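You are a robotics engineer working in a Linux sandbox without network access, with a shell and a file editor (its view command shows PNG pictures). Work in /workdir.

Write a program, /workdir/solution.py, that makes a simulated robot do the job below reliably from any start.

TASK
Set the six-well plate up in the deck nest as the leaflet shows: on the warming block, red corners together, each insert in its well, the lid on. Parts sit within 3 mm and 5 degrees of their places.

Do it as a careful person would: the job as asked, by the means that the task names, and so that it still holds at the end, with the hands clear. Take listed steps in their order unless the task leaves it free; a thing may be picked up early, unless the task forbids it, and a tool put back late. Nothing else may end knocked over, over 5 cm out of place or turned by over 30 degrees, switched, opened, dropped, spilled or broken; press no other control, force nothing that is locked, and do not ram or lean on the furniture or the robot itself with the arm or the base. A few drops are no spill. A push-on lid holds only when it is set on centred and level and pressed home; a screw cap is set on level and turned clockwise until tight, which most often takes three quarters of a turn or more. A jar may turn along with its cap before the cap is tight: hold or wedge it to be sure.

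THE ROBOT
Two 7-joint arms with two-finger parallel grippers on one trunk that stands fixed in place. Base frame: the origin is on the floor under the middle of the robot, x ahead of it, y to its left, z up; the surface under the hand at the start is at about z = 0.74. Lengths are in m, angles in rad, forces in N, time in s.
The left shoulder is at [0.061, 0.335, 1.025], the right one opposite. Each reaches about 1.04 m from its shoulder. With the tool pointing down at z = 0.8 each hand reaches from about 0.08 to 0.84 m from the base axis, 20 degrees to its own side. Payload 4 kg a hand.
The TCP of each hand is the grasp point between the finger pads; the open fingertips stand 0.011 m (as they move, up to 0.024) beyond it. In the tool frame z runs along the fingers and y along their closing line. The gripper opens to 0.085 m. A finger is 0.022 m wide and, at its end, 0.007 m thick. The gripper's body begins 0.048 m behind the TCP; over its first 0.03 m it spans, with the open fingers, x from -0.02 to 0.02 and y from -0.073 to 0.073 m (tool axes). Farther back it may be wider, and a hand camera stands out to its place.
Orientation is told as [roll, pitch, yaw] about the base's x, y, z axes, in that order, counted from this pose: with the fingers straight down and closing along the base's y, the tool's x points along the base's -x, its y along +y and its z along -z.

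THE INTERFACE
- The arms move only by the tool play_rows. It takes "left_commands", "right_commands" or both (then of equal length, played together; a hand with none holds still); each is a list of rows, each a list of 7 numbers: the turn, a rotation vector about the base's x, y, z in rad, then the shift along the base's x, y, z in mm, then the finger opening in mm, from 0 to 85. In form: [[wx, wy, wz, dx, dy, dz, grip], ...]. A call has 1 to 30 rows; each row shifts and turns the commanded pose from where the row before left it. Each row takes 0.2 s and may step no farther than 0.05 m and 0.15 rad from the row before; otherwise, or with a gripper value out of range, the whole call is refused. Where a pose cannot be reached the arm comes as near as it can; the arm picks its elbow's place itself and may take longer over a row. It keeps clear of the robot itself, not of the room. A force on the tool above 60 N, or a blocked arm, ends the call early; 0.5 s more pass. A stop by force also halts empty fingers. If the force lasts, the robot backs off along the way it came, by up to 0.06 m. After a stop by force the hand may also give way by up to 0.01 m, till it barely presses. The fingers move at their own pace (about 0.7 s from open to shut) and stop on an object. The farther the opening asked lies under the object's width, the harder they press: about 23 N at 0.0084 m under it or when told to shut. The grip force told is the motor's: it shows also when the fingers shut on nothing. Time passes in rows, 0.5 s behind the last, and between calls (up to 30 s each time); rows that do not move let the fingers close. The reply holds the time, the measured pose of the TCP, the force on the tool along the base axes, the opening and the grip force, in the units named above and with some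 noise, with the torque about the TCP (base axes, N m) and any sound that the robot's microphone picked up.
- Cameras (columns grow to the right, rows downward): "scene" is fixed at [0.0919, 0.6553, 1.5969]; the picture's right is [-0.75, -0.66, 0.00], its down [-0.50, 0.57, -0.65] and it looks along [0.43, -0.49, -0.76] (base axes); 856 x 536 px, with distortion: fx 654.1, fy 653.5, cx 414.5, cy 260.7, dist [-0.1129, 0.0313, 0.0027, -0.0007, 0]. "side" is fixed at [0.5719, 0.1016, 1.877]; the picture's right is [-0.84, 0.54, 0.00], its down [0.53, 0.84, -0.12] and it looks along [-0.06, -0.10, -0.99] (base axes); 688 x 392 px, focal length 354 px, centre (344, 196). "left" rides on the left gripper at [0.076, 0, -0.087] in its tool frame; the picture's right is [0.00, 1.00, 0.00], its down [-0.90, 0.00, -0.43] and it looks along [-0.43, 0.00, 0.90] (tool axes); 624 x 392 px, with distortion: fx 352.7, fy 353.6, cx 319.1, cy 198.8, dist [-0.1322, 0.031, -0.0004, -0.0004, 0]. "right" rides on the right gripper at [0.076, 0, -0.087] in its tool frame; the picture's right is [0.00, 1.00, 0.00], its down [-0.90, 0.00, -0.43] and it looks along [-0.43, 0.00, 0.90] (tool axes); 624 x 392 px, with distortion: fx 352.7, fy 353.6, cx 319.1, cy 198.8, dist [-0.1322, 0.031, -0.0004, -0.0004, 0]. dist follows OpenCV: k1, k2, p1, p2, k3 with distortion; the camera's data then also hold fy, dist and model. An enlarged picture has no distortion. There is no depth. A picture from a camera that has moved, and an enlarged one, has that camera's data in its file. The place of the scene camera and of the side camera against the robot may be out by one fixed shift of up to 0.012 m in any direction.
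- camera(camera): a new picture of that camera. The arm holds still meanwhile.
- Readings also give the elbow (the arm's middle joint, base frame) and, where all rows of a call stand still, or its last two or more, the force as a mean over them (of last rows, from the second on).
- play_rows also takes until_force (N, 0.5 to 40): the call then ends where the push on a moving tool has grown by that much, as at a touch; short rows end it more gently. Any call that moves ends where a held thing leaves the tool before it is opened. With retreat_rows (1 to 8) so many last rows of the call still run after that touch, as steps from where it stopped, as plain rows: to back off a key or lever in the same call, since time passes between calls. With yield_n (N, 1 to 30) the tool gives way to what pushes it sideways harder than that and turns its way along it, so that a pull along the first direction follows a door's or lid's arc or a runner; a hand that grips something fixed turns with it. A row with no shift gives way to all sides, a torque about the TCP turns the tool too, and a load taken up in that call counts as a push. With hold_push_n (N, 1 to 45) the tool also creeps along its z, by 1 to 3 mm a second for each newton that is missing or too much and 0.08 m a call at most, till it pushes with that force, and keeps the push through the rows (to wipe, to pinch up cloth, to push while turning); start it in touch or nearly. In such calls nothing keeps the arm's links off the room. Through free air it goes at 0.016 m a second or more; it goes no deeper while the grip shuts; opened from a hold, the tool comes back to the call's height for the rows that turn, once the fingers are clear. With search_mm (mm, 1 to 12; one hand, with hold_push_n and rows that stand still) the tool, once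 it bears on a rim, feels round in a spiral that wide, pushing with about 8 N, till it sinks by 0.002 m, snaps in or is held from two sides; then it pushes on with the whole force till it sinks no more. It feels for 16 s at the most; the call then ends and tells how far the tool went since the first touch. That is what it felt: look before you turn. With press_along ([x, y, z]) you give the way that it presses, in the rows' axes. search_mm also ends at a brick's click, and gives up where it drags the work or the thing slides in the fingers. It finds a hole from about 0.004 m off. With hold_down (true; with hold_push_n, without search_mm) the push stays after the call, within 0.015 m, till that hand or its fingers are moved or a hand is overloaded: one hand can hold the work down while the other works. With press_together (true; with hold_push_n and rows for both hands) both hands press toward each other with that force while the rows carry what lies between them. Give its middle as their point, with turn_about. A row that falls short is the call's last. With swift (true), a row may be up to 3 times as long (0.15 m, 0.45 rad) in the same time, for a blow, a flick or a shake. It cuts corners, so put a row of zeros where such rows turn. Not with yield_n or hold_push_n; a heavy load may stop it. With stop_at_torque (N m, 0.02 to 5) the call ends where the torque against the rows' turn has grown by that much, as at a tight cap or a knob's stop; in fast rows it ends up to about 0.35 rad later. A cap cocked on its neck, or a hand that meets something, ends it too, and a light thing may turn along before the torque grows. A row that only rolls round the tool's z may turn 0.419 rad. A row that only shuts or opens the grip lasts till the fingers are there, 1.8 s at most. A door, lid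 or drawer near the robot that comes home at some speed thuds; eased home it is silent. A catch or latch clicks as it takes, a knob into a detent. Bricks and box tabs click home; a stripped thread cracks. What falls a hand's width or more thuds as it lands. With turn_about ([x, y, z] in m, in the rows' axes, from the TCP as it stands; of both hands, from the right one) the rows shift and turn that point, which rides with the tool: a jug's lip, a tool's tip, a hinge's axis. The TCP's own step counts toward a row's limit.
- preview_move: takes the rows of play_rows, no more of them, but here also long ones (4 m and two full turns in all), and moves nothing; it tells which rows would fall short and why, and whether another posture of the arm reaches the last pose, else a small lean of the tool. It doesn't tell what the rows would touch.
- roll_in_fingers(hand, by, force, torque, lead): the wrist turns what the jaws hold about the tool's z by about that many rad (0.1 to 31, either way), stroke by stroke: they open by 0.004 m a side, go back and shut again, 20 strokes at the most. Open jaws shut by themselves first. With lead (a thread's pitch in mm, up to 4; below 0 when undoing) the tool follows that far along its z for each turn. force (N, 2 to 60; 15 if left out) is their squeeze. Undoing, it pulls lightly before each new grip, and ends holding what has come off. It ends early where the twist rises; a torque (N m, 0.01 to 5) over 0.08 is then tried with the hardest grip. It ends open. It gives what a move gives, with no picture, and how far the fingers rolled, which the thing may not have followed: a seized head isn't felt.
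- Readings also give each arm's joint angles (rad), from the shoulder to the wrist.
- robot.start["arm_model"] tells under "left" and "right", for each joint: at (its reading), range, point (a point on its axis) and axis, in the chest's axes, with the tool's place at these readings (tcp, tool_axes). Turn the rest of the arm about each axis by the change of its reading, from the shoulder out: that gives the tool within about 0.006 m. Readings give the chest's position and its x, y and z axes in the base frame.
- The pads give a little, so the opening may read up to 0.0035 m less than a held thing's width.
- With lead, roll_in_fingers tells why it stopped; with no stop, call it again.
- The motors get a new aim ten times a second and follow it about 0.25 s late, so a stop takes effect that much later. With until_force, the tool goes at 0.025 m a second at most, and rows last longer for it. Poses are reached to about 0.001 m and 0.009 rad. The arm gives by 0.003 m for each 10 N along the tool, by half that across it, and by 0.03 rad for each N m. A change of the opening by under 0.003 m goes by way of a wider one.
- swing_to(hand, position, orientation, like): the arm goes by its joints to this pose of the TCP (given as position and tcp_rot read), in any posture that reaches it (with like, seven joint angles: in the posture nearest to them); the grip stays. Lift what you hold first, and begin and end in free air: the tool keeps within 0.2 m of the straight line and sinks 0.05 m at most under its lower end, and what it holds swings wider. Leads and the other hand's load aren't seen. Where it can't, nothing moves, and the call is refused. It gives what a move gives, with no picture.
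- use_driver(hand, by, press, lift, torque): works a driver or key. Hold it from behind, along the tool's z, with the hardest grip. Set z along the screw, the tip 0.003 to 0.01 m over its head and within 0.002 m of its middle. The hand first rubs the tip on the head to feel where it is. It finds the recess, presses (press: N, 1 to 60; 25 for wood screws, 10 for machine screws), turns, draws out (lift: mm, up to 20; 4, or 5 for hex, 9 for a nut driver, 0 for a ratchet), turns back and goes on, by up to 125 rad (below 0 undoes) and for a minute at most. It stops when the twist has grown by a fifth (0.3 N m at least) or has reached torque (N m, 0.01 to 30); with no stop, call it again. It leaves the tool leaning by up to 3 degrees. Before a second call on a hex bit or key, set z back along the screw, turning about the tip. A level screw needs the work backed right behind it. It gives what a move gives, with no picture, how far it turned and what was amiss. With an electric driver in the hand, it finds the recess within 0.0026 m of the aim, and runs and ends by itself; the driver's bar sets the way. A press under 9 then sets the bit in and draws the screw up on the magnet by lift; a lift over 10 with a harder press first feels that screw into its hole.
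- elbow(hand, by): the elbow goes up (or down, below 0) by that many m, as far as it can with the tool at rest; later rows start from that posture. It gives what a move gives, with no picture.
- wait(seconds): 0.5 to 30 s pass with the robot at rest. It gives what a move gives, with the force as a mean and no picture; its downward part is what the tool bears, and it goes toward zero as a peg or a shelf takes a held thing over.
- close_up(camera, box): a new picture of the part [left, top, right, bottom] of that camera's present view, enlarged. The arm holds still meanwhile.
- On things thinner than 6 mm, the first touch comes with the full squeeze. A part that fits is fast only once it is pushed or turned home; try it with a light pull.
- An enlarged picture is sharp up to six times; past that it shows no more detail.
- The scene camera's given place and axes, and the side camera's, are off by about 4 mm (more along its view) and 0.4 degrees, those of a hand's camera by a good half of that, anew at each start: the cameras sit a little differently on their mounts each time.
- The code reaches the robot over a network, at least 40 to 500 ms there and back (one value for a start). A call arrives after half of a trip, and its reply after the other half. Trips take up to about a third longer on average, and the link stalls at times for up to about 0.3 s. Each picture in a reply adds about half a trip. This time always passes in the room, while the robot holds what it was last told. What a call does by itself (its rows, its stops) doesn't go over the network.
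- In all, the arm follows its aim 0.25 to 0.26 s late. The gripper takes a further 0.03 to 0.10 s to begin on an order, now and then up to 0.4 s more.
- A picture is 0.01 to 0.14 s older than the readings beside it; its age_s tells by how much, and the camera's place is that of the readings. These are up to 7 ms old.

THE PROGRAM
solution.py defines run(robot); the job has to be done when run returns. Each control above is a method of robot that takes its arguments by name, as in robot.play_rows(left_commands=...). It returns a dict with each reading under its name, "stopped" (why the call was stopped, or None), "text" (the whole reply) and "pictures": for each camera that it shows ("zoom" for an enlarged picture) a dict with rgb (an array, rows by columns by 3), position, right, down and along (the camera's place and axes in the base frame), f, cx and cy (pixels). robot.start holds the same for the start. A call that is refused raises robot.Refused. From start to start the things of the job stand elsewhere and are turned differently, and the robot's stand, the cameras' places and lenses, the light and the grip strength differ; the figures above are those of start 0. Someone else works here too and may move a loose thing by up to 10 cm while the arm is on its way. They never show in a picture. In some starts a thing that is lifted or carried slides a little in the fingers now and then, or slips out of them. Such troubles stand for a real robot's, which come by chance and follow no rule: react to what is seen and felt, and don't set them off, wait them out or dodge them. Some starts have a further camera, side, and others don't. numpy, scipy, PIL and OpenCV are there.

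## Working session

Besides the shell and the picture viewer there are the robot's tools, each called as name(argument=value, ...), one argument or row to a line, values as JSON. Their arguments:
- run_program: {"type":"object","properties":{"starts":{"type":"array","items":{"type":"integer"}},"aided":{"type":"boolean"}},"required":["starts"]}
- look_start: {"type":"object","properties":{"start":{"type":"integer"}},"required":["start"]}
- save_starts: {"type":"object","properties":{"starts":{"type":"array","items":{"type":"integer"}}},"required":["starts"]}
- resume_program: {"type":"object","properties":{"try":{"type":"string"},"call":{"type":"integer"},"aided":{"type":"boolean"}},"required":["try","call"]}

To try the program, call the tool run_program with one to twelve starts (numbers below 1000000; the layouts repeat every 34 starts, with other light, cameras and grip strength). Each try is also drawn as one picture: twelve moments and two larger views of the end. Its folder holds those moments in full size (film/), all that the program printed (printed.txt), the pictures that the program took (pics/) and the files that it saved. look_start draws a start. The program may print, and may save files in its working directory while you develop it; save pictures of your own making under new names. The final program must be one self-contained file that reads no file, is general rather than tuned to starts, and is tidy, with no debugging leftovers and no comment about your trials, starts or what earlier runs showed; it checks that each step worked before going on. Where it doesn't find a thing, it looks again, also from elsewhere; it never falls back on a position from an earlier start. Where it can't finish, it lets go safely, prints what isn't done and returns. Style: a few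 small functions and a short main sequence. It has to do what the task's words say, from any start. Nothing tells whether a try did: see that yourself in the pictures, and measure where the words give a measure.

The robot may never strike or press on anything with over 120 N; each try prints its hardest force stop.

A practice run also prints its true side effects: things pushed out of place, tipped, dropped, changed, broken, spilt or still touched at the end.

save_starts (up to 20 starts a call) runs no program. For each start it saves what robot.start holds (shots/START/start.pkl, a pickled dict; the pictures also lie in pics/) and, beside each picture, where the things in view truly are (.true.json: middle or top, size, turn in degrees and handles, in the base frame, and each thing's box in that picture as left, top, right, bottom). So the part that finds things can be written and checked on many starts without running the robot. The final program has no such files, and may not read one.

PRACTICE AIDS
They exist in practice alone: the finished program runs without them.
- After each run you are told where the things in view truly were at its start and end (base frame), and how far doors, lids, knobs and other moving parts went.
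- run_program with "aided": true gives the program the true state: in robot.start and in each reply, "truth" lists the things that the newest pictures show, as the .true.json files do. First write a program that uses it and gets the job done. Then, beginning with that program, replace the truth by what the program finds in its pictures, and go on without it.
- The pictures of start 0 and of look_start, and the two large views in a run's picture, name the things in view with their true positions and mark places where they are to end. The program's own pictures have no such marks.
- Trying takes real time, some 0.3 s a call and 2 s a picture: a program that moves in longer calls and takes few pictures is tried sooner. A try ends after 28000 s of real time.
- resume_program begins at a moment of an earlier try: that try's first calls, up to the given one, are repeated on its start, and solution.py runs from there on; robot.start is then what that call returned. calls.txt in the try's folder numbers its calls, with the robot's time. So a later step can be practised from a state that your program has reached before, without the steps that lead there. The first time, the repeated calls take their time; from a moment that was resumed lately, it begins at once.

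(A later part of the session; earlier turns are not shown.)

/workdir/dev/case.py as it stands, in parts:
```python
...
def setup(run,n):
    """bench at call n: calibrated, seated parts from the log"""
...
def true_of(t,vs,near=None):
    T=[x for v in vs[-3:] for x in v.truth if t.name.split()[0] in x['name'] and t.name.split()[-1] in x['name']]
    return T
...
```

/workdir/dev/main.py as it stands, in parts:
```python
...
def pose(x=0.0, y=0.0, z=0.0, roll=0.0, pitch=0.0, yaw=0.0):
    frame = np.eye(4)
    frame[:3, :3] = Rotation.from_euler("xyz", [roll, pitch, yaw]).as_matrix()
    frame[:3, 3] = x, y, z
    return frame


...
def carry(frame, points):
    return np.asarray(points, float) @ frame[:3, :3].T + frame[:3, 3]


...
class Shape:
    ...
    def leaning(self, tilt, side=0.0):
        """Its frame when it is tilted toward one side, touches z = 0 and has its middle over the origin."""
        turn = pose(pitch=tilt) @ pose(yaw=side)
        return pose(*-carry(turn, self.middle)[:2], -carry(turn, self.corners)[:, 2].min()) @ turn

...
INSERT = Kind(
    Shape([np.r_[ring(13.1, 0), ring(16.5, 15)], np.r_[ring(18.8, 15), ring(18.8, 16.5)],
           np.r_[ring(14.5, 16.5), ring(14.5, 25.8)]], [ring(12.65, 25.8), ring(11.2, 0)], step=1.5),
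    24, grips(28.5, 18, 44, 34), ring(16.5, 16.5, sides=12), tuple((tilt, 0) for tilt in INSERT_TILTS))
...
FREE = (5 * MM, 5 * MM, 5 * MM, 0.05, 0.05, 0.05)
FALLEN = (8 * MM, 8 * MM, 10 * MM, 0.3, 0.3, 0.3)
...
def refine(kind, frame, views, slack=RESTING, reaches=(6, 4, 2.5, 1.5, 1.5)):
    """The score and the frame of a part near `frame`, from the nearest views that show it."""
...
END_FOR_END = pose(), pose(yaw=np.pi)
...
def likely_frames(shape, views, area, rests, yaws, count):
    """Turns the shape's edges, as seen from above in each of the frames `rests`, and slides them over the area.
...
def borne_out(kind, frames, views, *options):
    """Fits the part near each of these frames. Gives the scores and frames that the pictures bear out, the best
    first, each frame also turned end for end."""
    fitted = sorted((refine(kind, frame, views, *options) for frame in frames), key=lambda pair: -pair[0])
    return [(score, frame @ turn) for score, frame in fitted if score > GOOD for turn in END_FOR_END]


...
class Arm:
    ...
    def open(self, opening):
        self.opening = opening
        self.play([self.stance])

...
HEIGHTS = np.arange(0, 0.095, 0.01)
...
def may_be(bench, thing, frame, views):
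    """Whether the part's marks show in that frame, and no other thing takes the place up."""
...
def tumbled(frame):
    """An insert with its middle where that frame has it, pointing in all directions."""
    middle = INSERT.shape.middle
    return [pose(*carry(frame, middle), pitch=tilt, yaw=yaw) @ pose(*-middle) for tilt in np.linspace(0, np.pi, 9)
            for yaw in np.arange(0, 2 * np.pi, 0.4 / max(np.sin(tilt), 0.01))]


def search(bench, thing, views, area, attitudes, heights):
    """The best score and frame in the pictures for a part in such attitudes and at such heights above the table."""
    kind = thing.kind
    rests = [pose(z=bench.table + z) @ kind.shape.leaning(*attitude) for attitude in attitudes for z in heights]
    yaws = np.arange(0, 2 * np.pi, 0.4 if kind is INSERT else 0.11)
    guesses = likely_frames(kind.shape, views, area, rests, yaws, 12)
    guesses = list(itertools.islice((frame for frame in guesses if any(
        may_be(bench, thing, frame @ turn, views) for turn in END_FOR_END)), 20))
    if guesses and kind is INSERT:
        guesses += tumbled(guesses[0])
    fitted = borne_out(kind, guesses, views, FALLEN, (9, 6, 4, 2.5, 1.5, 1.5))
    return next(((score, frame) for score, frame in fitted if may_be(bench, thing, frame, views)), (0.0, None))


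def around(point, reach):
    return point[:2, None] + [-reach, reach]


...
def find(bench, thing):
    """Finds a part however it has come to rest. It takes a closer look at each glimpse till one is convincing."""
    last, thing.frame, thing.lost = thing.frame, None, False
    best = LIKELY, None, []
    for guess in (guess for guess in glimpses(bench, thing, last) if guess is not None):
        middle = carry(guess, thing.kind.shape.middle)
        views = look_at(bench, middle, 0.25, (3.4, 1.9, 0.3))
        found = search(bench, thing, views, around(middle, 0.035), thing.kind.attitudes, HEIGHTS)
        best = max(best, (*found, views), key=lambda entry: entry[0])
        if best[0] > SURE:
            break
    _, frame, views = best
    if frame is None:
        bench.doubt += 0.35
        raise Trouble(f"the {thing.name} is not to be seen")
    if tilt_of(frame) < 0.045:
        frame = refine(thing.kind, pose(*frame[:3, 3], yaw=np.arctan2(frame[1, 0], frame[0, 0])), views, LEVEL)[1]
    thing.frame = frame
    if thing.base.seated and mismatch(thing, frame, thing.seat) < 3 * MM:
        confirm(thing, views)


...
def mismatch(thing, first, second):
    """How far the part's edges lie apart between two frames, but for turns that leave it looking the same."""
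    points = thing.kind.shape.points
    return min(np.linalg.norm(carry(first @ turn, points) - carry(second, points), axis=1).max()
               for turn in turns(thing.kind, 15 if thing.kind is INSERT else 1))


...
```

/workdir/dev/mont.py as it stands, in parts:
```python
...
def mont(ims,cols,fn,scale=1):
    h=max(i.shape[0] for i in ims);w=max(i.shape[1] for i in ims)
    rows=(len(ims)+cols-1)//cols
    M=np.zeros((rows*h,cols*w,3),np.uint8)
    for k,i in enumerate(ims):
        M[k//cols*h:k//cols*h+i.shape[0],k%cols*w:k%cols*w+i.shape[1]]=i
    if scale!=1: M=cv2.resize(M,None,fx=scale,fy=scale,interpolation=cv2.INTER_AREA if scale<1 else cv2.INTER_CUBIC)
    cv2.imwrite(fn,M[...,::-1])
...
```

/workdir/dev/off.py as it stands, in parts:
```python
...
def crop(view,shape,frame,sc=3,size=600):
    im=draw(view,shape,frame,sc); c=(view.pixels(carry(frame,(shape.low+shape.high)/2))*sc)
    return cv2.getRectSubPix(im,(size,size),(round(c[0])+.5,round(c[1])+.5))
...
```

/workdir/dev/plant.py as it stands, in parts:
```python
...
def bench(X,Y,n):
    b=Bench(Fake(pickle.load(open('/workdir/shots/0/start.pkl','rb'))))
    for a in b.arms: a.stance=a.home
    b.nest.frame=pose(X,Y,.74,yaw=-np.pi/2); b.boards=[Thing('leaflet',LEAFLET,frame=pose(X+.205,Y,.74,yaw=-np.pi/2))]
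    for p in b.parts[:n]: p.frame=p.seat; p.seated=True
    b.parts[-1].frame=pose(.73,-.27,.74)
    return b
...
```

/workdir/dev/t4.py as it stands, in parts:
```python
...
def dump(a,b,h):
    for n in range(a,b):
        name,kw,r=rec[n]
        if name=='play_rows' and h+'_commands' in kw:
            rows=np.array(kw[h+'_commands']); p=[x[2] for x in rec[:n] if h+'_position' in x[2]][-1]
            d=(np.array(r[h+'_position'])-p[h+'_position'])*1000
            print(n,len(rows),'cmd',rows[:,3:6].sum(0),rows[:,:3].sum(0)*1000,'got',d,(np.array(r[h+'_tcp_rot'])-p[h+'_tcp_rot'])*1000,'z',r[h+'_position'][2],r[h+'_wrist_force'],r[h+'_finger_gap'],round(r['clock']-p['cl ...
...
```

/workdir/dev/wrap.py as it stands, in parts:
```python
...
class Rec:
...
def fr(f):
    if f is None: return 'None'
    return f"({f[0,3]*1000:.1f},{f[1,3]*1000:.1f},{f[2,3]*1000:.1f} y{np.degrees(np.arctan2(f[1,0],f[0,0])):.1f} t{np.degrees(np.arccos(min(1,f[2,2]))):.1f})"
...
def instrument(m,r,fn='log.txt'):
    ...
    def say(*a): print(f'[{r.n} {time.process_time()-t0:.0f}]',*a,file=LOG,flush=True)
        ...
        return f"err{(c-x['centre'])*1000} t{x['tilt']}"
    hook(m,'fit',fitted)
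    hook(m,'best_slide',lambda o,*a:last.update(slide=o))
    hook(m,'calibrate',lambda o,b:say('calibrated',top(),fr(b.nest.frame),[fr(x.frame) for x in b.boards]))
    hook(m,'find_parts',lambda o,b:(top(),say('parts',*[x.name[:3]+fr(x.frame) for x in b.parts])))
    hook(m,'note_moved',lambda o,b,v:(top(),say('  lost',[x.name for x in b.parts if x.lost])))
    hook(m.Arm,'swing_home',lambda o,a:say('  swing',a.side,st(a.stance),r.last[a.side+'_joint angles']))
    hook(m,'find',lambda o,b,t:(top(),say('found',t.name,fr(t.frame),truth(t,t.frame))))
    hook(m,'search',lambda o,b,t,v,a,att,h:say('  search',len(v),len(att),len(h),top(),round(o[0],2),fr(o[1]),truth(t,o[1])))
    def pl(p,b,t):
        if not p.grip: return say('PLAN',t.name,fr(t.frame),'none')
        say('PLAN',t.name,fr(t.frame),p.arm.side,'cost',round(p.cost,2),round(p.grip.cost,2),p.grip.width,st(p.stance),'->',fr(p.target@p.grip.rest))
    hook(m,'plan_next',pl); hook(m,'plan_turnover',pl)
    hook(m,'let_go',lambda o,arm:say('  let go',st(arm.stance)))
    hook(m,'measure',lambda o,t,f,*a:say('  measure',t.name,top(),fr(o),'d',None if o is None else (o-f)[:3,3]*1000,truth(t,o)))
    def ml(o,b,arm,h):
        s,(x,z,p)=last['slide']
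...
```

run_program(
  starts=[44,48,50,52],
  aided=true,
)

```text
start 44: the program ran to its end; ended at 1544 s after 530 calls; force stops 0; side effects: none; picture: runs/026_start44/film.png
truly, at the start (base frame, m): warming block middle [0.359, 0.268, 0.745], turned -27.0 degrees; six-well plate middle [0.695, 0.409, 0.75], turned -5.0 degrees; blue well insert middle [0.327, -0.16, 0.753], turned -120.0 degrees; yellow well insert middle [0.405, -0.11, 0.753], turned -47.0 degrees; green well insert middle [0.686, 0.042, 0.753], turned -126.0 degrees; green well insert middle [0.443, 0.036, 0.753], turned 17.0 degrees; blue well insert middle [0.534, -0.291, 0.753], turned -117.0 degrees; yellow well insert middle [0.602, -0.265, 0.753], turned -130.0 degrees; deep lid middle [0.631, -0.148, 0.764], turned 26.0 degrees; cracked shelf middle [0.574, -0.467, 0.757], turned -178.0 degrees; shelf middle [0.525, -0.671, 0.882], turned -90.0 degrees; new shelf middle [0.525, -0.671, 0.847], turned -90.0 degrees
truly, at the end (base frame, m): warming block middle [0.56, 0.07, 0.791], turned -90.0 degrees; six-well plate middle [0.56, 0.07, 0.806], turned -90.0 degrees; blue well insert middle [0.58, 0.109, 0.814], turned -118.0 degrees; yellow well insert middle [0.58, 0.069, 0.814], turned -141.0 degrees; green well insert middle [0.54, 0.109, 0.814], turned -86.0 degrees; green well insert middle [0.578, 0.031, 0.814], turned 123.0 degrees; blue well insert middle [0.541, 0.07, 0.814], turned -128.0 degrees; yellow well insert middle [0.54, 0.029, 0.815], turned -177.0 degrees; deep lid middle [0.515, -0.01, 0.805], turned 63.0 degrees; shelf middle [0.525, -0.671, 0.882], turned -90.0 degrees; new shelf middle [0.525, -0.671, 0.847], turned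 -90.0 degrees; cracked shelf middle [0.574, -0.467, 0.757], turned -178.0 degrees; shelf middle [0.525, -0.671, 0.812], turned -90.0 degrees; shelf middle [0.525, -0.671, 0.777], turned -90.0 degrees
292 Trying again: the lid slipped out of the fingers.
325 Trying again: the lid slipped out of the fingers.
401 Trying again: the lid is not to be seen.
465 Trying again: the lid is not to be seen.
529 Trying again: the lid is not to be seen.
530 Not in place: lid

start 48: the program ran to its end; ended at 822 s after 372 calls; force stops 0; side effects: none; picture: runs/026_start48/film.png
truly, at the start (base frame, m): warming block middle [0.528, 0.175, 0.745], turned 12.0 degrees; six-well plate middle [0.709, 0.202, 0.75], turned 27.0 degrees; blue well insert middle [0.483, 0.02, 0.753], turned -158.0 degrees; yellow well insert middle [0.724, 0.073, 0.753], turned 109.0 degrees; green well insert middle [0.449, -0.42, 0.753], turned -84.0 degrees; green well insert middle [0.729, -0.146, 0.753], turned -113.0 degrees; blue well insert middle [0.401, -0.041, 0.753], turned 85.0 degrees; yellow well insert middle [0.617, -0.216, 0.753], turned -107.0 degrees; deep lid middle [0.738, -0.297, 0.764], turned -86.0 degrees
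truly, at the end (base frame, m): warming block middle [0.61, -0.03, 0.791], turned 90.0 degrees; six-well plate middle [0.61, -0.03, 0.806], turned -90.0 degrees; blue well insert middle [0.59, -0.029, 0.814], turned -135.0 degrees; yellow well insert middle [0.592, -0.07, 0.814], turned 24.0 degrees; green well insert middle [0.63, -0.071, 0.814], turned -44.0 degrees; green well insert middle [0.591, 0.01, 0.814], turned 155.0 degrees; blue well insert middle [0.629, 0.01, 0.814], turned 86.0 degrees; yellow well insert middle [0.63, -0.031, 0.814], turned 58.0 degrees; deep lid middle [0.611, -0.03, 0.826], turned -90.0 degrees; cracked shelf middle [0.624, -0.567, 0.757], turned -178.0 degrees; shelf middle [0.575, -0.771, 0.882], turned -90.0 degrees; new shelf middle [0.575, -0.771, 0.847], turned -90.0 degrees; shelf middle [0.575, -0.771, 0.812], turned -90.0 degrees; shelf middle [0.575, -0.771, 0.777], turned -90.0 degrees
76 Trying again: the warming block slipped out of the fingers.
323 Trying again: the lid slipped out of the fingers.
372 The plate is set up.

start 50: the program ran to its end; ended at 1702 s after 576 calls; force stops 0; side effects: none; picture: runs/026_start50/film.png
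truly, at the start (base frame, m): warming block middle [0.38, 0.175, 0.745], turned -145.0 degrees; six-well plate middle [0.617, 0.185, 0.75], turned -65.0 degrees; blue well insert middle [0.716, -0.05, 0.753], turned 134.0 degrees; yellow well insert middle [0.62, -0.192, 0.753], turned -62.0 degrees; green well insert middle [0.413, -0.038, 0.753], turned -117.0 degrees; green well insert middle [0.314, -0.251, 0.753], turned -66.0 degrees; blue well insert middle [0.544, -0.297, 0.753], turned -144.0 degrees; yellow well insert middle [0.364, -0.163, 0.753], turned 27.0 degrees; deep lid middle [0.68, -0.356, 0.764], turned -119.0 degrees; cracked shelf middle [0.574, -0.567, 0.757], turned -178.0 degrees; shelf middle [0.525, -0.771, 0.882], turned -90.0 degrees; new shelf middle [0.525, -0.771, 0.847], turned -90.0 degrees; shelf middle [0.525, -0.771, 0.812], turned -90.0 degrees
truly, at the end (base frame, m): warming block middle [0.561, -0.029, 0.791], turned -90.0 degrees; six-well plate middle [0.559, -0.03, 0.806], turned -90.0 degrees; blue well insert middle [0.579, 0.01, 0.814], turned 136.0 degrees; yellow well insert middle [0.578, -0.029, 0.814], turned -104.0 degrees; green well insert middle [0.58, -0.068, 0.814], turned -125.0 degrees; green well insert middle [0.541, 0.009, 0.814], turned -124.0 degrees; blue well insert middle [0.54, -0.03, 0.814], turned 164.0 degrees; yellow well insert middle [0.539, -0.07, 0.814], turned 32.0 degrees; deep lid middle [0.551, -0.038, 0.839], turned -85.0 degrees; cracked shelf middle [0.574, -0.567, 0.757], turned -178.0 degrees; shelf middle [0.525, -0.771, 0.882], turned -90.0 degrees; new shelf middle [0.525, -0.771, 0.847], turned -90.0 degrees; shelf middle [0.525, -0.771, 0.812], turned -90.0 degrees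; shelf middle [0.525, -0.771, 0.777], turned -90.0 degrees
270 Trying again: the green insert slipped out of the fingers.
325 Trying again: the lid slipped out of the fingers.
421 Trying again: the lid is not to be seen.
498 Trying again: the lid is not to be seen.
575 Trying again: the lid is not to be seen.
576 Not in place: lid

start 52: the program ran to its end; ended at 1435 s after 521 calls; force stops 0; side effects: none; picture: runs/026_start52/film.png
truly, at the start (base frame, m): warming block middle [0.435, 0.204, 0.745], turned 116.0 degrees; six-well plate middle [0.638, 0.353, 0.75], turned 56.0 degrees; blue well insert middle [0.553, -0.124, 0.753], turned -66.0 degrees; yellow well insert middle [0.346, -0.093, 0.753], turned -121.0 degrees; green well insert middle [0.725, 0.006, 0.753], turned -82.0 degrees; green well insert middle [0.482, -0.311, 0.753], turned -107.0 degrees; blue well insert middle [0.726, 0.171, 0.753], turned -49.0 degrees; yellow well insert middle [0.711, -0.055, 0.753], turned 158.0 degrees; deep lid middle [0.737, -0.263, 0.764], turned 106.0 degrees
truly, at the end (base frame, m): warming block middle [0.61, 0.07, 0.791], turned 90.0 degrees; six-well plate middle [0.61, 0.07, 0.806], turned -90.0 degrees; blue well insert middle [0.629, 0.11, 0.814], turned -60.0 degrees; yellow well insert middle [0.592, 0.032, 0.814], turned -120.0 degrees; green well insert middle [0.629, 0.031, 0.814], turned -126.0 degrees; green well insert middle [0.591, 0.11, 0.814], turned -72.0 degrees; blue well insert middle [0.592, 0.071, 0.814], turned -11.0 degrees; yellow well insert middle [0.628, 0.07, 0.814], turned -124.0 degrees; deep lid middle [0.604, -0.166, 0.764], turned -97.0 degrees; shelf middle [0.575, -0.671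, 0.882], turned -90.0 degrees; new shelf middle [0.575, -0.671, 0.847], turned -90.0 degrees; shelf middle [0.575, -0.671, 0.812], turned -90.0 degrees; cracked shelf middle [0.624, -0.467, 0.757], turned -178.0 degrees; shelf middle [0.575, -0.671, 0.777], turned -90.0 degrees
294 Trying again: the lid slipped out of the fingers.
385 Trying again: the lid is not to be seen.
456 Trying again: the lid is not to be seen.
520 Trying again: the lid is not to be seen.
521 Not in place: lid
```

```bash
cd /workdir/dev; for s in 44 50 52; do echo == $s; sed -n '/PLAN lid/,$p' ../runs/026_start$s/log.txt | cut -c1-200 | head -42; done
```

```text
== 44
[281 88] PLAN lid (630.5,-147.5,740.3 y26.6 t0.0) right cost 0.66 0.0 14 [ 630.5 -147.5  798.4   -0.0   -0.0 -153.4] -> (560.0,69.7,802.3 y-89.8 t0.0)
[285 89]   measure lid 0.83 (630.5,-147.6,740.3 y26.5 t0.0) d [-0.1 -0.0 -0.0] err[-0.5  0.4  0.2] t0
[291 89] DROPPED lid [551.6  51.5 921.2  -0.0   0.0 -92.0]
[292 89] PRINT Trying again: the lid slipped out of the fingers.
[303 90]   lost []
[303 91]   search 3 1 1 0 0.0 None 
[303 179]   search 3 13 10 0.58 0.58 (542.4,-12.3,784.4 y-106.3 t43.4) err[-0.2 -0.1 -0.3] t43
[313 198]   search 3 13 10 0.54 0.54 (542.3,-12.5,785.0 y-106.2 t43.3) err[-0.3 -0.2  0.3] t43
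[313 198] found lid (542.3,-12.5,785.0 y-106.2 t43.3) err[-0.3 -0.2  0.3] t43
[313 200] PLAN lid (542.3,-12.5,785.0 y-106.2 t43.3) right cost 1.11 0.38 14 [ 530.9  -50.9  828.9   33.0  -11.1 -109.6] -> (560.0,69.7,802.3 y-89.8 t0.0)
[317 201]   measure lid 0.58 (542.4,-12.7,785.0 y-106.2 t43.3) d [ 0.1 -0.3 -0.0] err[-0.2 -0.4  0.3] t43
[325 201] PRINT Trying again: the lid slipped out of the fingers.
[336 201]   lost []
[336 203]   search 3 1 1 0 0.0 None 
[336 290]   search 3 13 10 0.31 0.0 None 
[356 291]   lost []
[356 297]   search 6 1 1 0.26 0.0 None 
[356 373]   search 6 13 10 0.44 0.39 (456.4,116.1,845.4 y89.8 t38.4) err[-43.8 126.5  59.0] t39
[366 393]   search 3 13 10 0.26 0.0 None 
[391 393]   lost []
[391 401]   search 8 1 1 0 0.0 None 
[391 492]   search 8 13 10 0.38 0.38 (560.5,33.7,799.5 y-89.7 t7.7) err[42.4 43.0 18.2] t39
[401 518]   search 3 13 10 0.29 0.0 None 
[401 518] PRINT Trying again: the lid is not to be seen.
[420 519]   lost []
[420 526]   search 6 1 1 0 0.0 None 
[420 616]   search 6 13 10 0.44 0.41 (557.1,131.6,800.0 y-178.9 t18.9) err[ 38.1 148.3  17.5] t39
[430 642]   search 3 13 10 0.34 0.34 (569.4,115.4,787.6 y180.0 t40.0) err[ 53.7 140.7   0.9] t39
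[455 643]   lost []
[455 651]   search 8 1 1 0 0.0 None 
[455 741]   search 8 13 10 0.35 0.35 (558.7,29.3,816.0 y-89.8 t6.3) err[41.1 39.2 34.7] t39
[465 768]   search 3 13 10 0.28 0.0 None 
[465 768] PRINT Trying again: the lid is not to be seen.
[484 769]   lost []
[484 777]   search 6 1 1 0.27 0.0 None 
[484 864]   search 6 13 10 0.48 0.43 (549.4,122.3,770.4 y179.7 t29.3) err[ 36.7 143.7 -13.8] t39
[494 887]   search 3 13 10 0.3 0.0 None 
[519 888]   lost []
[519 895]   search 8 1 1 0 0.0 None 
[519 976]   search 8 13 10 0.39 0.39 (560.8,33.6,798.0 y-90.0 t7.3) err[42.8 43.1 16.6] t39
[529 998]   search 3 13 10 0.23 0.0 None 
[529 998] PRINT Trying again: the lid is not to be seen.
== 50
[314 130] PLAN lid (680.4,-356.5,740.1 y61.3 t0.0) right cost 0.6 0.0 14 [ 680.4 -356.5  798.2   -0.0   -0.0 -118.7] -> (560.3,-30.7,802.1 y-90.1 t0.0)
[317 131]   measure lid 0.84 (680.0,-356.3,740.1 y61.3 t0.0) d [-0.4  0.3 -0.0] err[ 0.0 -0.3 -0.0] t0
[324 131] DROPPED lid [547.4 -40.2 920.1  -0.1  -0.4 -90.2]
[325 131] PRINT Trying again: the lid slipped out of the fingers.
[335 131]   lost []
[335 133]   search 3 1 1 0 0.0 None 
[335 209]   search 3 13 10 0.58 0.58 (555.1,-35.1,815.9 y-85.5 t12.1) err[-0.1  0.2  0.2] t12
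[344 231]   search 3 13 10 0.37 0.37 (561.0,-34.3,818.1 y-83.6 t19.9) err[2.5 0.7 1.5] t12
[364 232]   lost []
[364 239]   search 6 1 1 0.43 0.43 (608.4,-554.5,735.3 y2.4 t6.3) err[  57.2 -513.8  -80.0] t12
[371 264]   search 2 13 10 0.23 0.0 None 
[371 343]   search 6 13 10 0.5 0.5 (555.1,-35.5,815.8 y-85.4 t11.2) err[-0.0  0.4  0.2] t12
[380 362]   search 3 13 10 0.37 0.37 (560.8,-34.4,817.6 y-83.1 t20.0) err[2.2 0.5 1.0] t12
[406 363]   lost []
[406 371]   search 8 1 1 0.41 0.41 (604.7,-537.0,760.8 y-0.4 t4.4) err[  55.5 -498.5  -54.5] t12
[412 393]   search 2 13 10 0.25 0.0 None 
[412 479]   search 8 13 10 0.51 0.51 (552.5,-35.5,817.0 y-85.4 t8.9) err[-1.3  0.0  1.5] t12
[421 501]   search 3 13 10 0.35 0.35 (557.2,-28.4,818.6 y-86.1 t21.3) err[0.6 3.0 1.8] t12
[421 501] PRINT Trying again: the lid is not to be seen.
[441 502]   lost []
[441 509]   search 6 1 1 0.4 0.4 (605.9,-554.4,735.4 y1.3 t6.6) err[  55.2 -513.6  -79.9] t12
[448 534]   search 2 13 10 0.21 0.0 None 
[448 626]   search 6 13 10 0.47 0.47 (555.5,-35.2,815.4 y-85.4 t12.1) err[ 0.2  0.2 -0.3] t12
[457 649]   search 3 13 10 0.37 0.37 (557.0,-29.9,817.7 y-86.8 t18.9) err[0.7 2.5 1.3] t12
[483 650]   lost []
[483 657]   search 8 1 1 0.38 0.38 (605.8,-540.1,758.4 y-0.9 t5.0) err[  56.4 -500.8  -56.8] t12
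[489 682]   search 2 13 10 0.23 0.0 None 
[489 767]   search 8 13 10 0.48 0.48 (552.5,-35.5,814.6 y-85.4 t8.7) err[-1.1 -0.0 -0.8] t12
[498 789]   search 3 13 10 0.35 0.35 (562.3,-36.2,817.2 y-85.9 t20.2) err[ 3.2 -0.1  0.6] t12
[498 789] PRINT Trying again: the lid is not to be seen.
[518 790]   lost []
[518 797]   search 6 1 1 0.42 0.42 (608.3,-552.6,736.8 y3.0 t6.0) err[  56.7 -512.2  -78.5] t12
[525 822]   search 2 13 10 0.25 0.0 None 
[525 903]   search 6 13 10 0.49 0.49 (555.2,-35.4,815.3 y-85.5 t11.2) err[ 0.1  0.5 -0.3] t12
[534 921]   search 3 13 10 0.38 0.38 (560.8,-34.1,818.4 y-83.3 t20.0) err[2.3 0.7 1.8] t12
[560 922]   lost []
[560 930]   search 8 1 1 0.41 0.41 (608.1,-536.6,761.6 y2.3 t0.9) err[  57.1 -498.2  -53.5] t12
[566 951]   search 2 13 10 0.26 0.0 None 
[566 1025]   search 8 13 10 0.48 0.48 (556.3,-34.9,826.3 y-85.3 t15.6) err[-0.7  0.7 10.3] t12
[575 1044]   search 3 13 10 0.37 0.37 (558.1,-29.8,819.0 y-86.0 t20.0) err[1.2 2.5 2.4] t12
[575 1044] PRINT Trying again: the lid is not to be seen.
[576 1045] PRINT Not in place: lid
== 52
[280 103] PLAN lid (736.9,-263.2,740.2 y105.9 t0.0) right cost 0.6 0.0 14 [ 736.9 -263.2  798.3   -0.0   -0.0  -74.1] -> (610.2,69.9,802.2 y-90.4 t0.0)
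[283 103]   measure lid 0.8 (737.2,-263.0,740.2 y106.2 t0.0) d [ 0.4  0.2 -0.0] err[0.2 0.0 0.1] t0
[293 104] DROPPED lid [613.6  24.4 916.9   0.2  -0.1 -88.6]
[294 104] PRINT Trying again: the lid slipped out of the fingers.
[305 104]   lost []
[305 106]   search 3 1 1 0.15 0.0 None 
[305 186]   search 3 13 10 0.35 0.35 (611.1,21.8,759.3 y0.2 t23.5) err[  7.1 178.3  17.1] t180
[314 207]   search 3 13 10 0.28 0.0 None 
[333 208]   lost []
[333 215]   search 6 1 1 0.33 0.33 (647.9,-436.9,762.6 y2.6 t3.2) err[  42.7 -271.4   22.5] t180
[340 241]   search 2 13 10 0.2 0.0 None 
[340 325]   search 6 13 10 0.42 0.41 (596.4,122.9,770.6 y-179.8 t29.4) err[ -7.8 300.6  27.4] t180
[350 344]   search 3 13 10 0.25 0.0 None 
[375 345]   lost []
[375 352]   search 8 1 1 0 0.0 None 
[375 430]   search 8 13 10 0.38 0.38 (591.6,12.5,789.5 y179.8 t13.3) err[-17.4 176.4  48.7] t180
[385 452]   search 3 13 10 0.28 0.0 None 
[385 452] PRINT Trying again: the lid is not to be seen.
[404 452]   lost []
[404 461]   search 6 1 1 0.34 0.34 (648.6,-436.1,763.4 y4.4 t4.9) err[  42.6 -270.6   23.2] t180
[411 490]   search 2 13 10 0.2 0.0 None 
[411 577]   search 6 13 10 0.41 0.4 (596.3,123.1,772.1 y-179.7 t28.8) err[ -7.9 300.6  29.0] t180
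[421 601]   search 3 13 10 0.26 0.0 None 
[446 602]   lost []
[446 611]   search 8 1 1 0 0.0 None 
[446 705]   search 8 13 10 0.36 0.36 (591.3,12.5,791.0 y179.6 t13.5) err[-17.7 176.1  50.2] t180
[456 728]   search 3 13 10 0.28 0.0 None 
[456 728] PRINT Trying again: the lid is not to be seen.
[475 728]   lost []
[475 737]   search 6 1 1 0 0.0 None 
[475 827]   search 6 13 10 0.45 0.44 (596.3,123.1,770.6 y-179.8 t28.9) err[ -7.8 300.6  27.5] t180
[485 849]   search 3 13 10 0.26 0.0 None 
[510 850]   lost []
[510 858]   search 8 1 1 0 0.0 None 
[510 943]   search 8 13 10 0.39 0.39 (591.8,12.3,789.0 y-0.1 t9.0) err[-15.1 175.9  48.5] t180
[520 964]   search 3 13 10 0.27 0.0 None 
[520 964] PRINT Trying again: the lid is not to be seen.
[521 964] PRINT Not in place: lid
```

```bash
cd /workdir/dev; cat calls.py | head -30; python calls.py 026_start44 313 326; cat > t1.py <<'EOF'
from case import *
b,t,vs=setup('026_start44',336)
print(t.name,[v.n for v in vs]); print(true_of(t,vs)[-1])
mont([v.raw for v in vs[-6:]],2,'a.png')
EOF
python t1.py
```

```text
import sys,glob; sys.path.insert(0,'/workdir/dev')
from wrap import *
np.set_printoptions(precision=2)
rec=load(glob.glob(f'/workdir/runs/{sys.argv[1]}*')[0]+'/rec.pkl')
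for n in range(int(sys.argv[2]),int(sys.argv[3])+1):
    name,kw,r=rec[n]
    if name=='play_rows':
        s='left' if 'left_commands' in kw else 'right'; rows=np.array(kw[s+'_commands'])
        extra=[l for l in r['text'].splitlines() if not l.startswith(('clock','left_','right_','chest')) and 'joints allow' not in l]
        print(n,s,len(rows),(rows[:,:3].sum(0)*57.3).round(),rows[:,3:6].sum(0).round(),np.array(r[s+'_position'])*1000,np.degrees(r[s+'_tcp_rot']).round(),np.array(r[s+'_joint angles']),np.array(r[s+'_wrist_force']),extra)
314 right 30 [ 41.00  15.00 -84.00] [-21.00 -18.00 -73.00] [530.00 -52.10 884.60] [   0.00   35.00 -106.00] [ 0.11  0.59 -0.20  1.85 -0.85  0.54  1.74] [ 0.10 -0.20  0.10] []
315 right 1 [0.00 0.00 0.00] [  0.00   0.00 -14.00] [530.30 -52.10 870.50] [   0.00   35.00 -106.00] [ 0.09  0.62 -0.23  1.86 -0.87  0.50  1.78] [-0.20 -0.10  0.00] []
318 right 1 [ 0.00  0.00 -0.00] [1.00 1.00 0.00] [530.40 -50.60 870.90] [  -0.00   34.00 -107.00] [ 0.11  0.62 -0.21  1.85 -0.87  0.51  1.76] [0.70 0.00 0.50] []
319 right 1 [-0.00 -0.00 -0.00] [ 1.00 -1.00  0.00] [531.90 -51.30 870.80] [   0.00   35.00 -106.00] [ 0.10  0.62 -0.22  1.86 -0.88  0.50  1.77] [ 0.10  0.30 -0.40] []
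320 right 1 [0.00 0.00 0.00] [-1.00  0.00  0.00] [531.40 -50.50 869.50] [   0.00   35.00 -106.00] [ 0.10  0.62 -0.23  1.86 -0.88  0.50  1.77] [-0.30 -0.10 -0.30] []
321 right 1 [0.00 0.00 0.00] [-0.00 -1.00  0.00] [530.50 -50.80 868.70] [   0.00   35.00 -106.00] [ 0.10  0.62 -0.23  1.86 -0.88  0.49  1.78] [-0.60  0.20  0.50] []
322 right 10 [0.00 0.00 0.00] [  0.00  -0.00 -40.00] [530.90 -50.90 828.70] [   0.00   35.00 -106.00] [ 0.04  0.72 -0.31  1.88 -0.94  0.38  1.89] [0.50 0.80 0.20] []
323 right 1 [0.00 0.00 0.00] [0.00 0.00 0.00] [531.00 -50.90 829.10] [   0.00   35.00 -106.00] [ 0.04  0.72 -0.31  1.89 -0.94  0.38  1.89] [ 0.80 -0.70  1.40] []
324 right 7 [0.00 0.00 0.00] [ 0.00  0.00 58.00] [530.40 -51.40 889.30] [   0.00   35.00 -106.00] [ 0.10  0.58 -0.21  1.85 -0.83  0.54  1.71] [0.30 0.30 0.60] []
325 right 21 [-43.00   7.00  15.00] [ 18.00 112.00  32.00] [530.50 -51.60 888.80] [   0.00   35.00 -106.00] [ 0.10  0.58 -0.21  1.85 -0.83  0.54  1.71] [-0.60  0.30  0.10] ['stopped in row 1 (right hand): the held thing left the tool; the commanded pose is now the measured one']
326 right 5 [0.00 0.00 0.00] [ 0.00  0.00 40.00] [529.60 -51.50 928.00] [   0.00   35.00 -106.00] [ 0.13  0.51 -0.17  1.81 -0.76  0.63  1.60] [0.30 0.60 0.50] []
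lid [5, 8, 11, 15, 18, 21, 24, 27, 30, 33, 36, 39, 44, 47, 50, 53, 56, 59, 310, 313, 317, 329, 332, 336]
{'name': 'deep lid', 'centre': [0.515, -0.01, 0.805], 'size': [0.129, 0.087, 0.047], 'yaw': 63.0, 'tilt': 39, 'foot_top_z': [0.74, 0.87]}
```

View /workdir/dev/a.png

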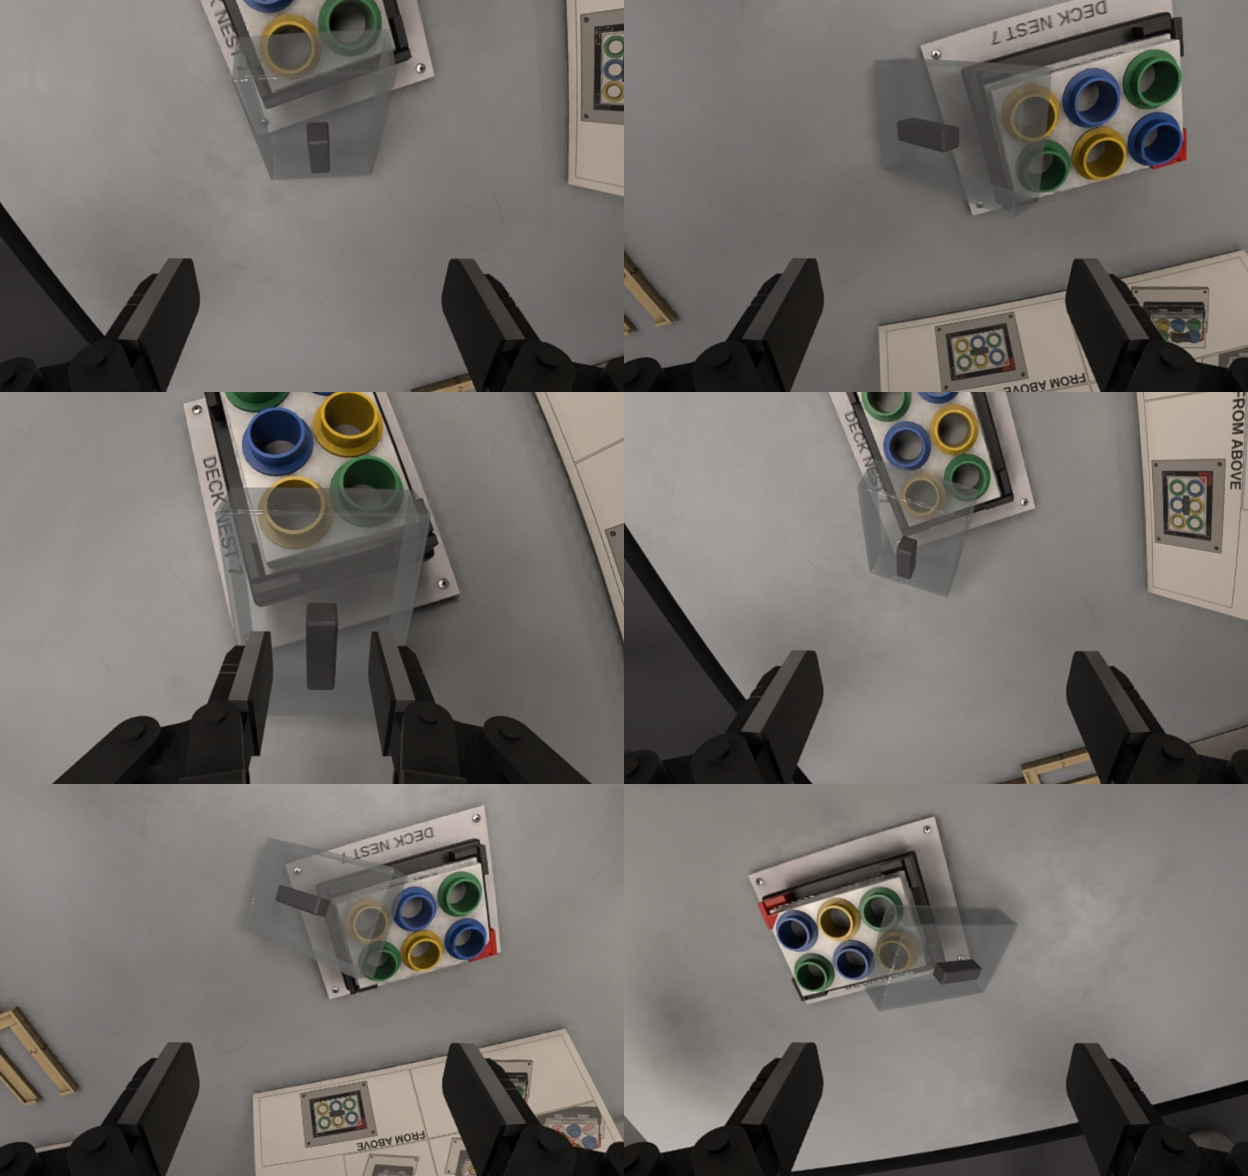

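```bash
cd /workdir/dev; cat > t1.py <<'EOF'
from case import *
b,t,vs=setup('026_start44',336)
views=vs[-3:]; kind=t.kind
T=true_of(t,vs)[-1]; c=np.array(T['centre'])
best=(0,None)
for d in np.arange(0,2*np.pi,0.3):
    R=np.eye(4); R[:3,:3]=Rotation.from_rotvec(np.radians(T['tilt'])*np.array([np.cos(d),np.sin(d),0])).as_matrix()
    for dy in (-.2,0,.2):
        F=pose(*c)@R@pose(yaw=np.radians(T['yaw'])+dy)@pose(*-kind.shape.middle)
        best=max(best,refine(kind,F,views,FALLEN,(9,6,4,2.5,1.5,1.5)),key=lambda p:p[0])
print(best[0],fr(best[1]),may_be(b,t,best[1],views)); F=best[1]; pickle.dump(F,open('F2.pkl','wb'))
up=F[2,:3]; print('side',np.degrees(np.arctan2(up[1],up[0])), 'low',carry(F,kind.shape.corners)[:,2].min())
last=pose(.5304,-.04,.86); t0=time.time()
rests = [pose(z=b.table + z) @ kind.shape.leaning(*attitude) for attitude in kind.attitudes for z in HEIGHTS]
g=likely_frames(kind.shape,views,around(last[:3,3],0.15),rests,np.arange(0,2*np.pi,0.11),12); print(len(g),time.time()-t0)
k=0
for i,f in enumerate(g):
    ok=may_be(b,t,f,views); k+=ok
    mm=mismatch(t,f,F)
    if mm<0.025: print(i,k,ok,round(mm*1000),fr(f),round(refine(kind,f,views,FALLEN,(9,6,4,2.5,1.5,1.5))[0],2))
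print(k,time.time()-t0)
EOF
python t1.py
```

```text
0.5553392856888603 (525.2,0.1,786.7 y63.4 t38.6) True
side -15.006887378922139 low 0.7407679586855093
1560 71.64355325698853
370 56 True 15 (519.7,4.4,789.3 y-120.5 t37.2) 0.55
493 88 True 17 (519.7,2.4,779.3 y-120.5 t37.2) 0.55
575 109 True 25 (519.1,2.0,785.4 y-120.5 t22.9) 0.28
1153 254 True 24 (523.0,3.6,799.3 y-126.8 t37.2) 0.55
347 90.63735246658325
```

```bash
cd /workdir/dev; python - <<'EOF'
s=open('main.py').read()
def rep(a,b):
    global s
    assert s.count(a)==1,(s.count(a),a)
    s=s.replace(a,b)
old=s[s.index('def search('):s.index('def around(')]
print(old)
new='''def search(bench, thing, views, area, attitudes, heights, hints=()):
    """The best score and frame in the pictures for a part in such attitudes and at such heights above the table."""
    kind = thing.kind
    rests = [pose(z=bench.table + z) @ kind.shape.leaning(*attitude) for attitude in attitudes for z in heights]
    yaw_step, count = (0.4, 20) if kind is INSERT else (0.11, 100)
    guesses = likely_frames(kind.shape, views, area, rests, np.arange(0, 2 * np.pi, yaw_step), 12)
    guesses = list(itertools.islice((frame for frame in guesses if any(
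        may_be(bench, thing, frame @ turn, views) for turn in END_FOR_END)), count))
    if guesses and kind is INSERT:
        guesses += tumbled(guesses[0])
    fitted = borne_out(kind, [*hints, *guesses], views, FALLEN, (9, 6, 4, 2.5, 1.5, 1.5))
    return next(((score, frame) for score, frame in fitted if may_be(bench, thing, frame, views)), (0.0, None))


'''
rep(old,new)
rep("around(middle, 0.035), thing.kind.attitudes, HEIGHTS)","around(middle, 0.035), thing.kind.attitudes, HEIGHTS, [guess])")
open('main.py','w').write(s)
w=open('wrap.py').read()
w=w.replace("lambda o,b,t,v,a,att,h:say('  search'","lambda o,b,t,v,a,att,h,*_:say('  search'")
open('wrap.py','w').write(w)
EOF
cat > t1.py <<'EOF'
from case import *
t0=time.time()
b,t,vs=setup('026_start44',336)
s,f=search(b,t,vs[-3:],around(np.array([.5304,-.04]),0.15),t.kind.attitudes,HEIGHTS)
print(s,fr(f),time.time()-t0)
b,t,vs=setup('026_start50',344)
s,f=search(b,t,vs[-6:-3],around(np.array([.547,-.04]),0.15),t.kind.attitudes,HEIGHTS)
print(s,fr(f),time.time()-t0)
print(refine(t.kind,f,vs[-3:],FALLEN,(9, 6, 4, 2.5, 1.5, 1.5))[0],refine(t.kind,f,vs[-3:],FREE)[0])
mid=carry(f,t.kind.shape.middle)
s,f2=search(b,t,vs[-3:],around(mid,0.035),t.kind.attitudes,HEIGHTS,[f])
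print(s,fr(f2),time.time()-t0)
mont([crop(v,t.kind.shape,f) for v in vs[-6:]],3,'a.png')
EOF
python t1.py
```

```text
def search(bench, thing, views, area, attitudes, heights):
    """The best score and frame in the pictures for a part in such attitudes and at such heights above the table."""
    kind = thing.kind
    rests = [pose(z=bench.table + z) @ kind.shape.leaning(*attitude) for attitude in attitudes for z in heights]
    yaws = np.arange(0, 2 * np.pi, 0.4 if kind is INSERT else 0.11)
    guesses = likely_frames(kind.shape, views, area, rests, yaws, 12)
    guesses = list(itertools.islice((frame for frame in guesses if any(
        may_be(bench, thing, frame @ turn, views) for turn in END_FOR_END)), 20))
    if guesses and kind is INSERT:
        guesses += tumbled(guesses[0])
    fitted = borne_out(kind, guesses, views, FALLEN, (9, 6, 4, 2.5, 1.5, 1.5))
    return next(((score, frame) for score, frame in fitted if may_be(bench, thing, frame, views)), (0.0, None))



0.5522068986604358 (525.2,0.1,786.7 y-116.6 t38.6) 136.32187461853027
0.5751722907150812 (555.1,-35.1,815.9 y-85.5 t12.0) 264.3647840023041
0.5585341993831866 0.5606651630452072
0.5585341993831866 (555.2,-35.2,816.1 y-85.3 t11.8) 314.4787564277649
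```

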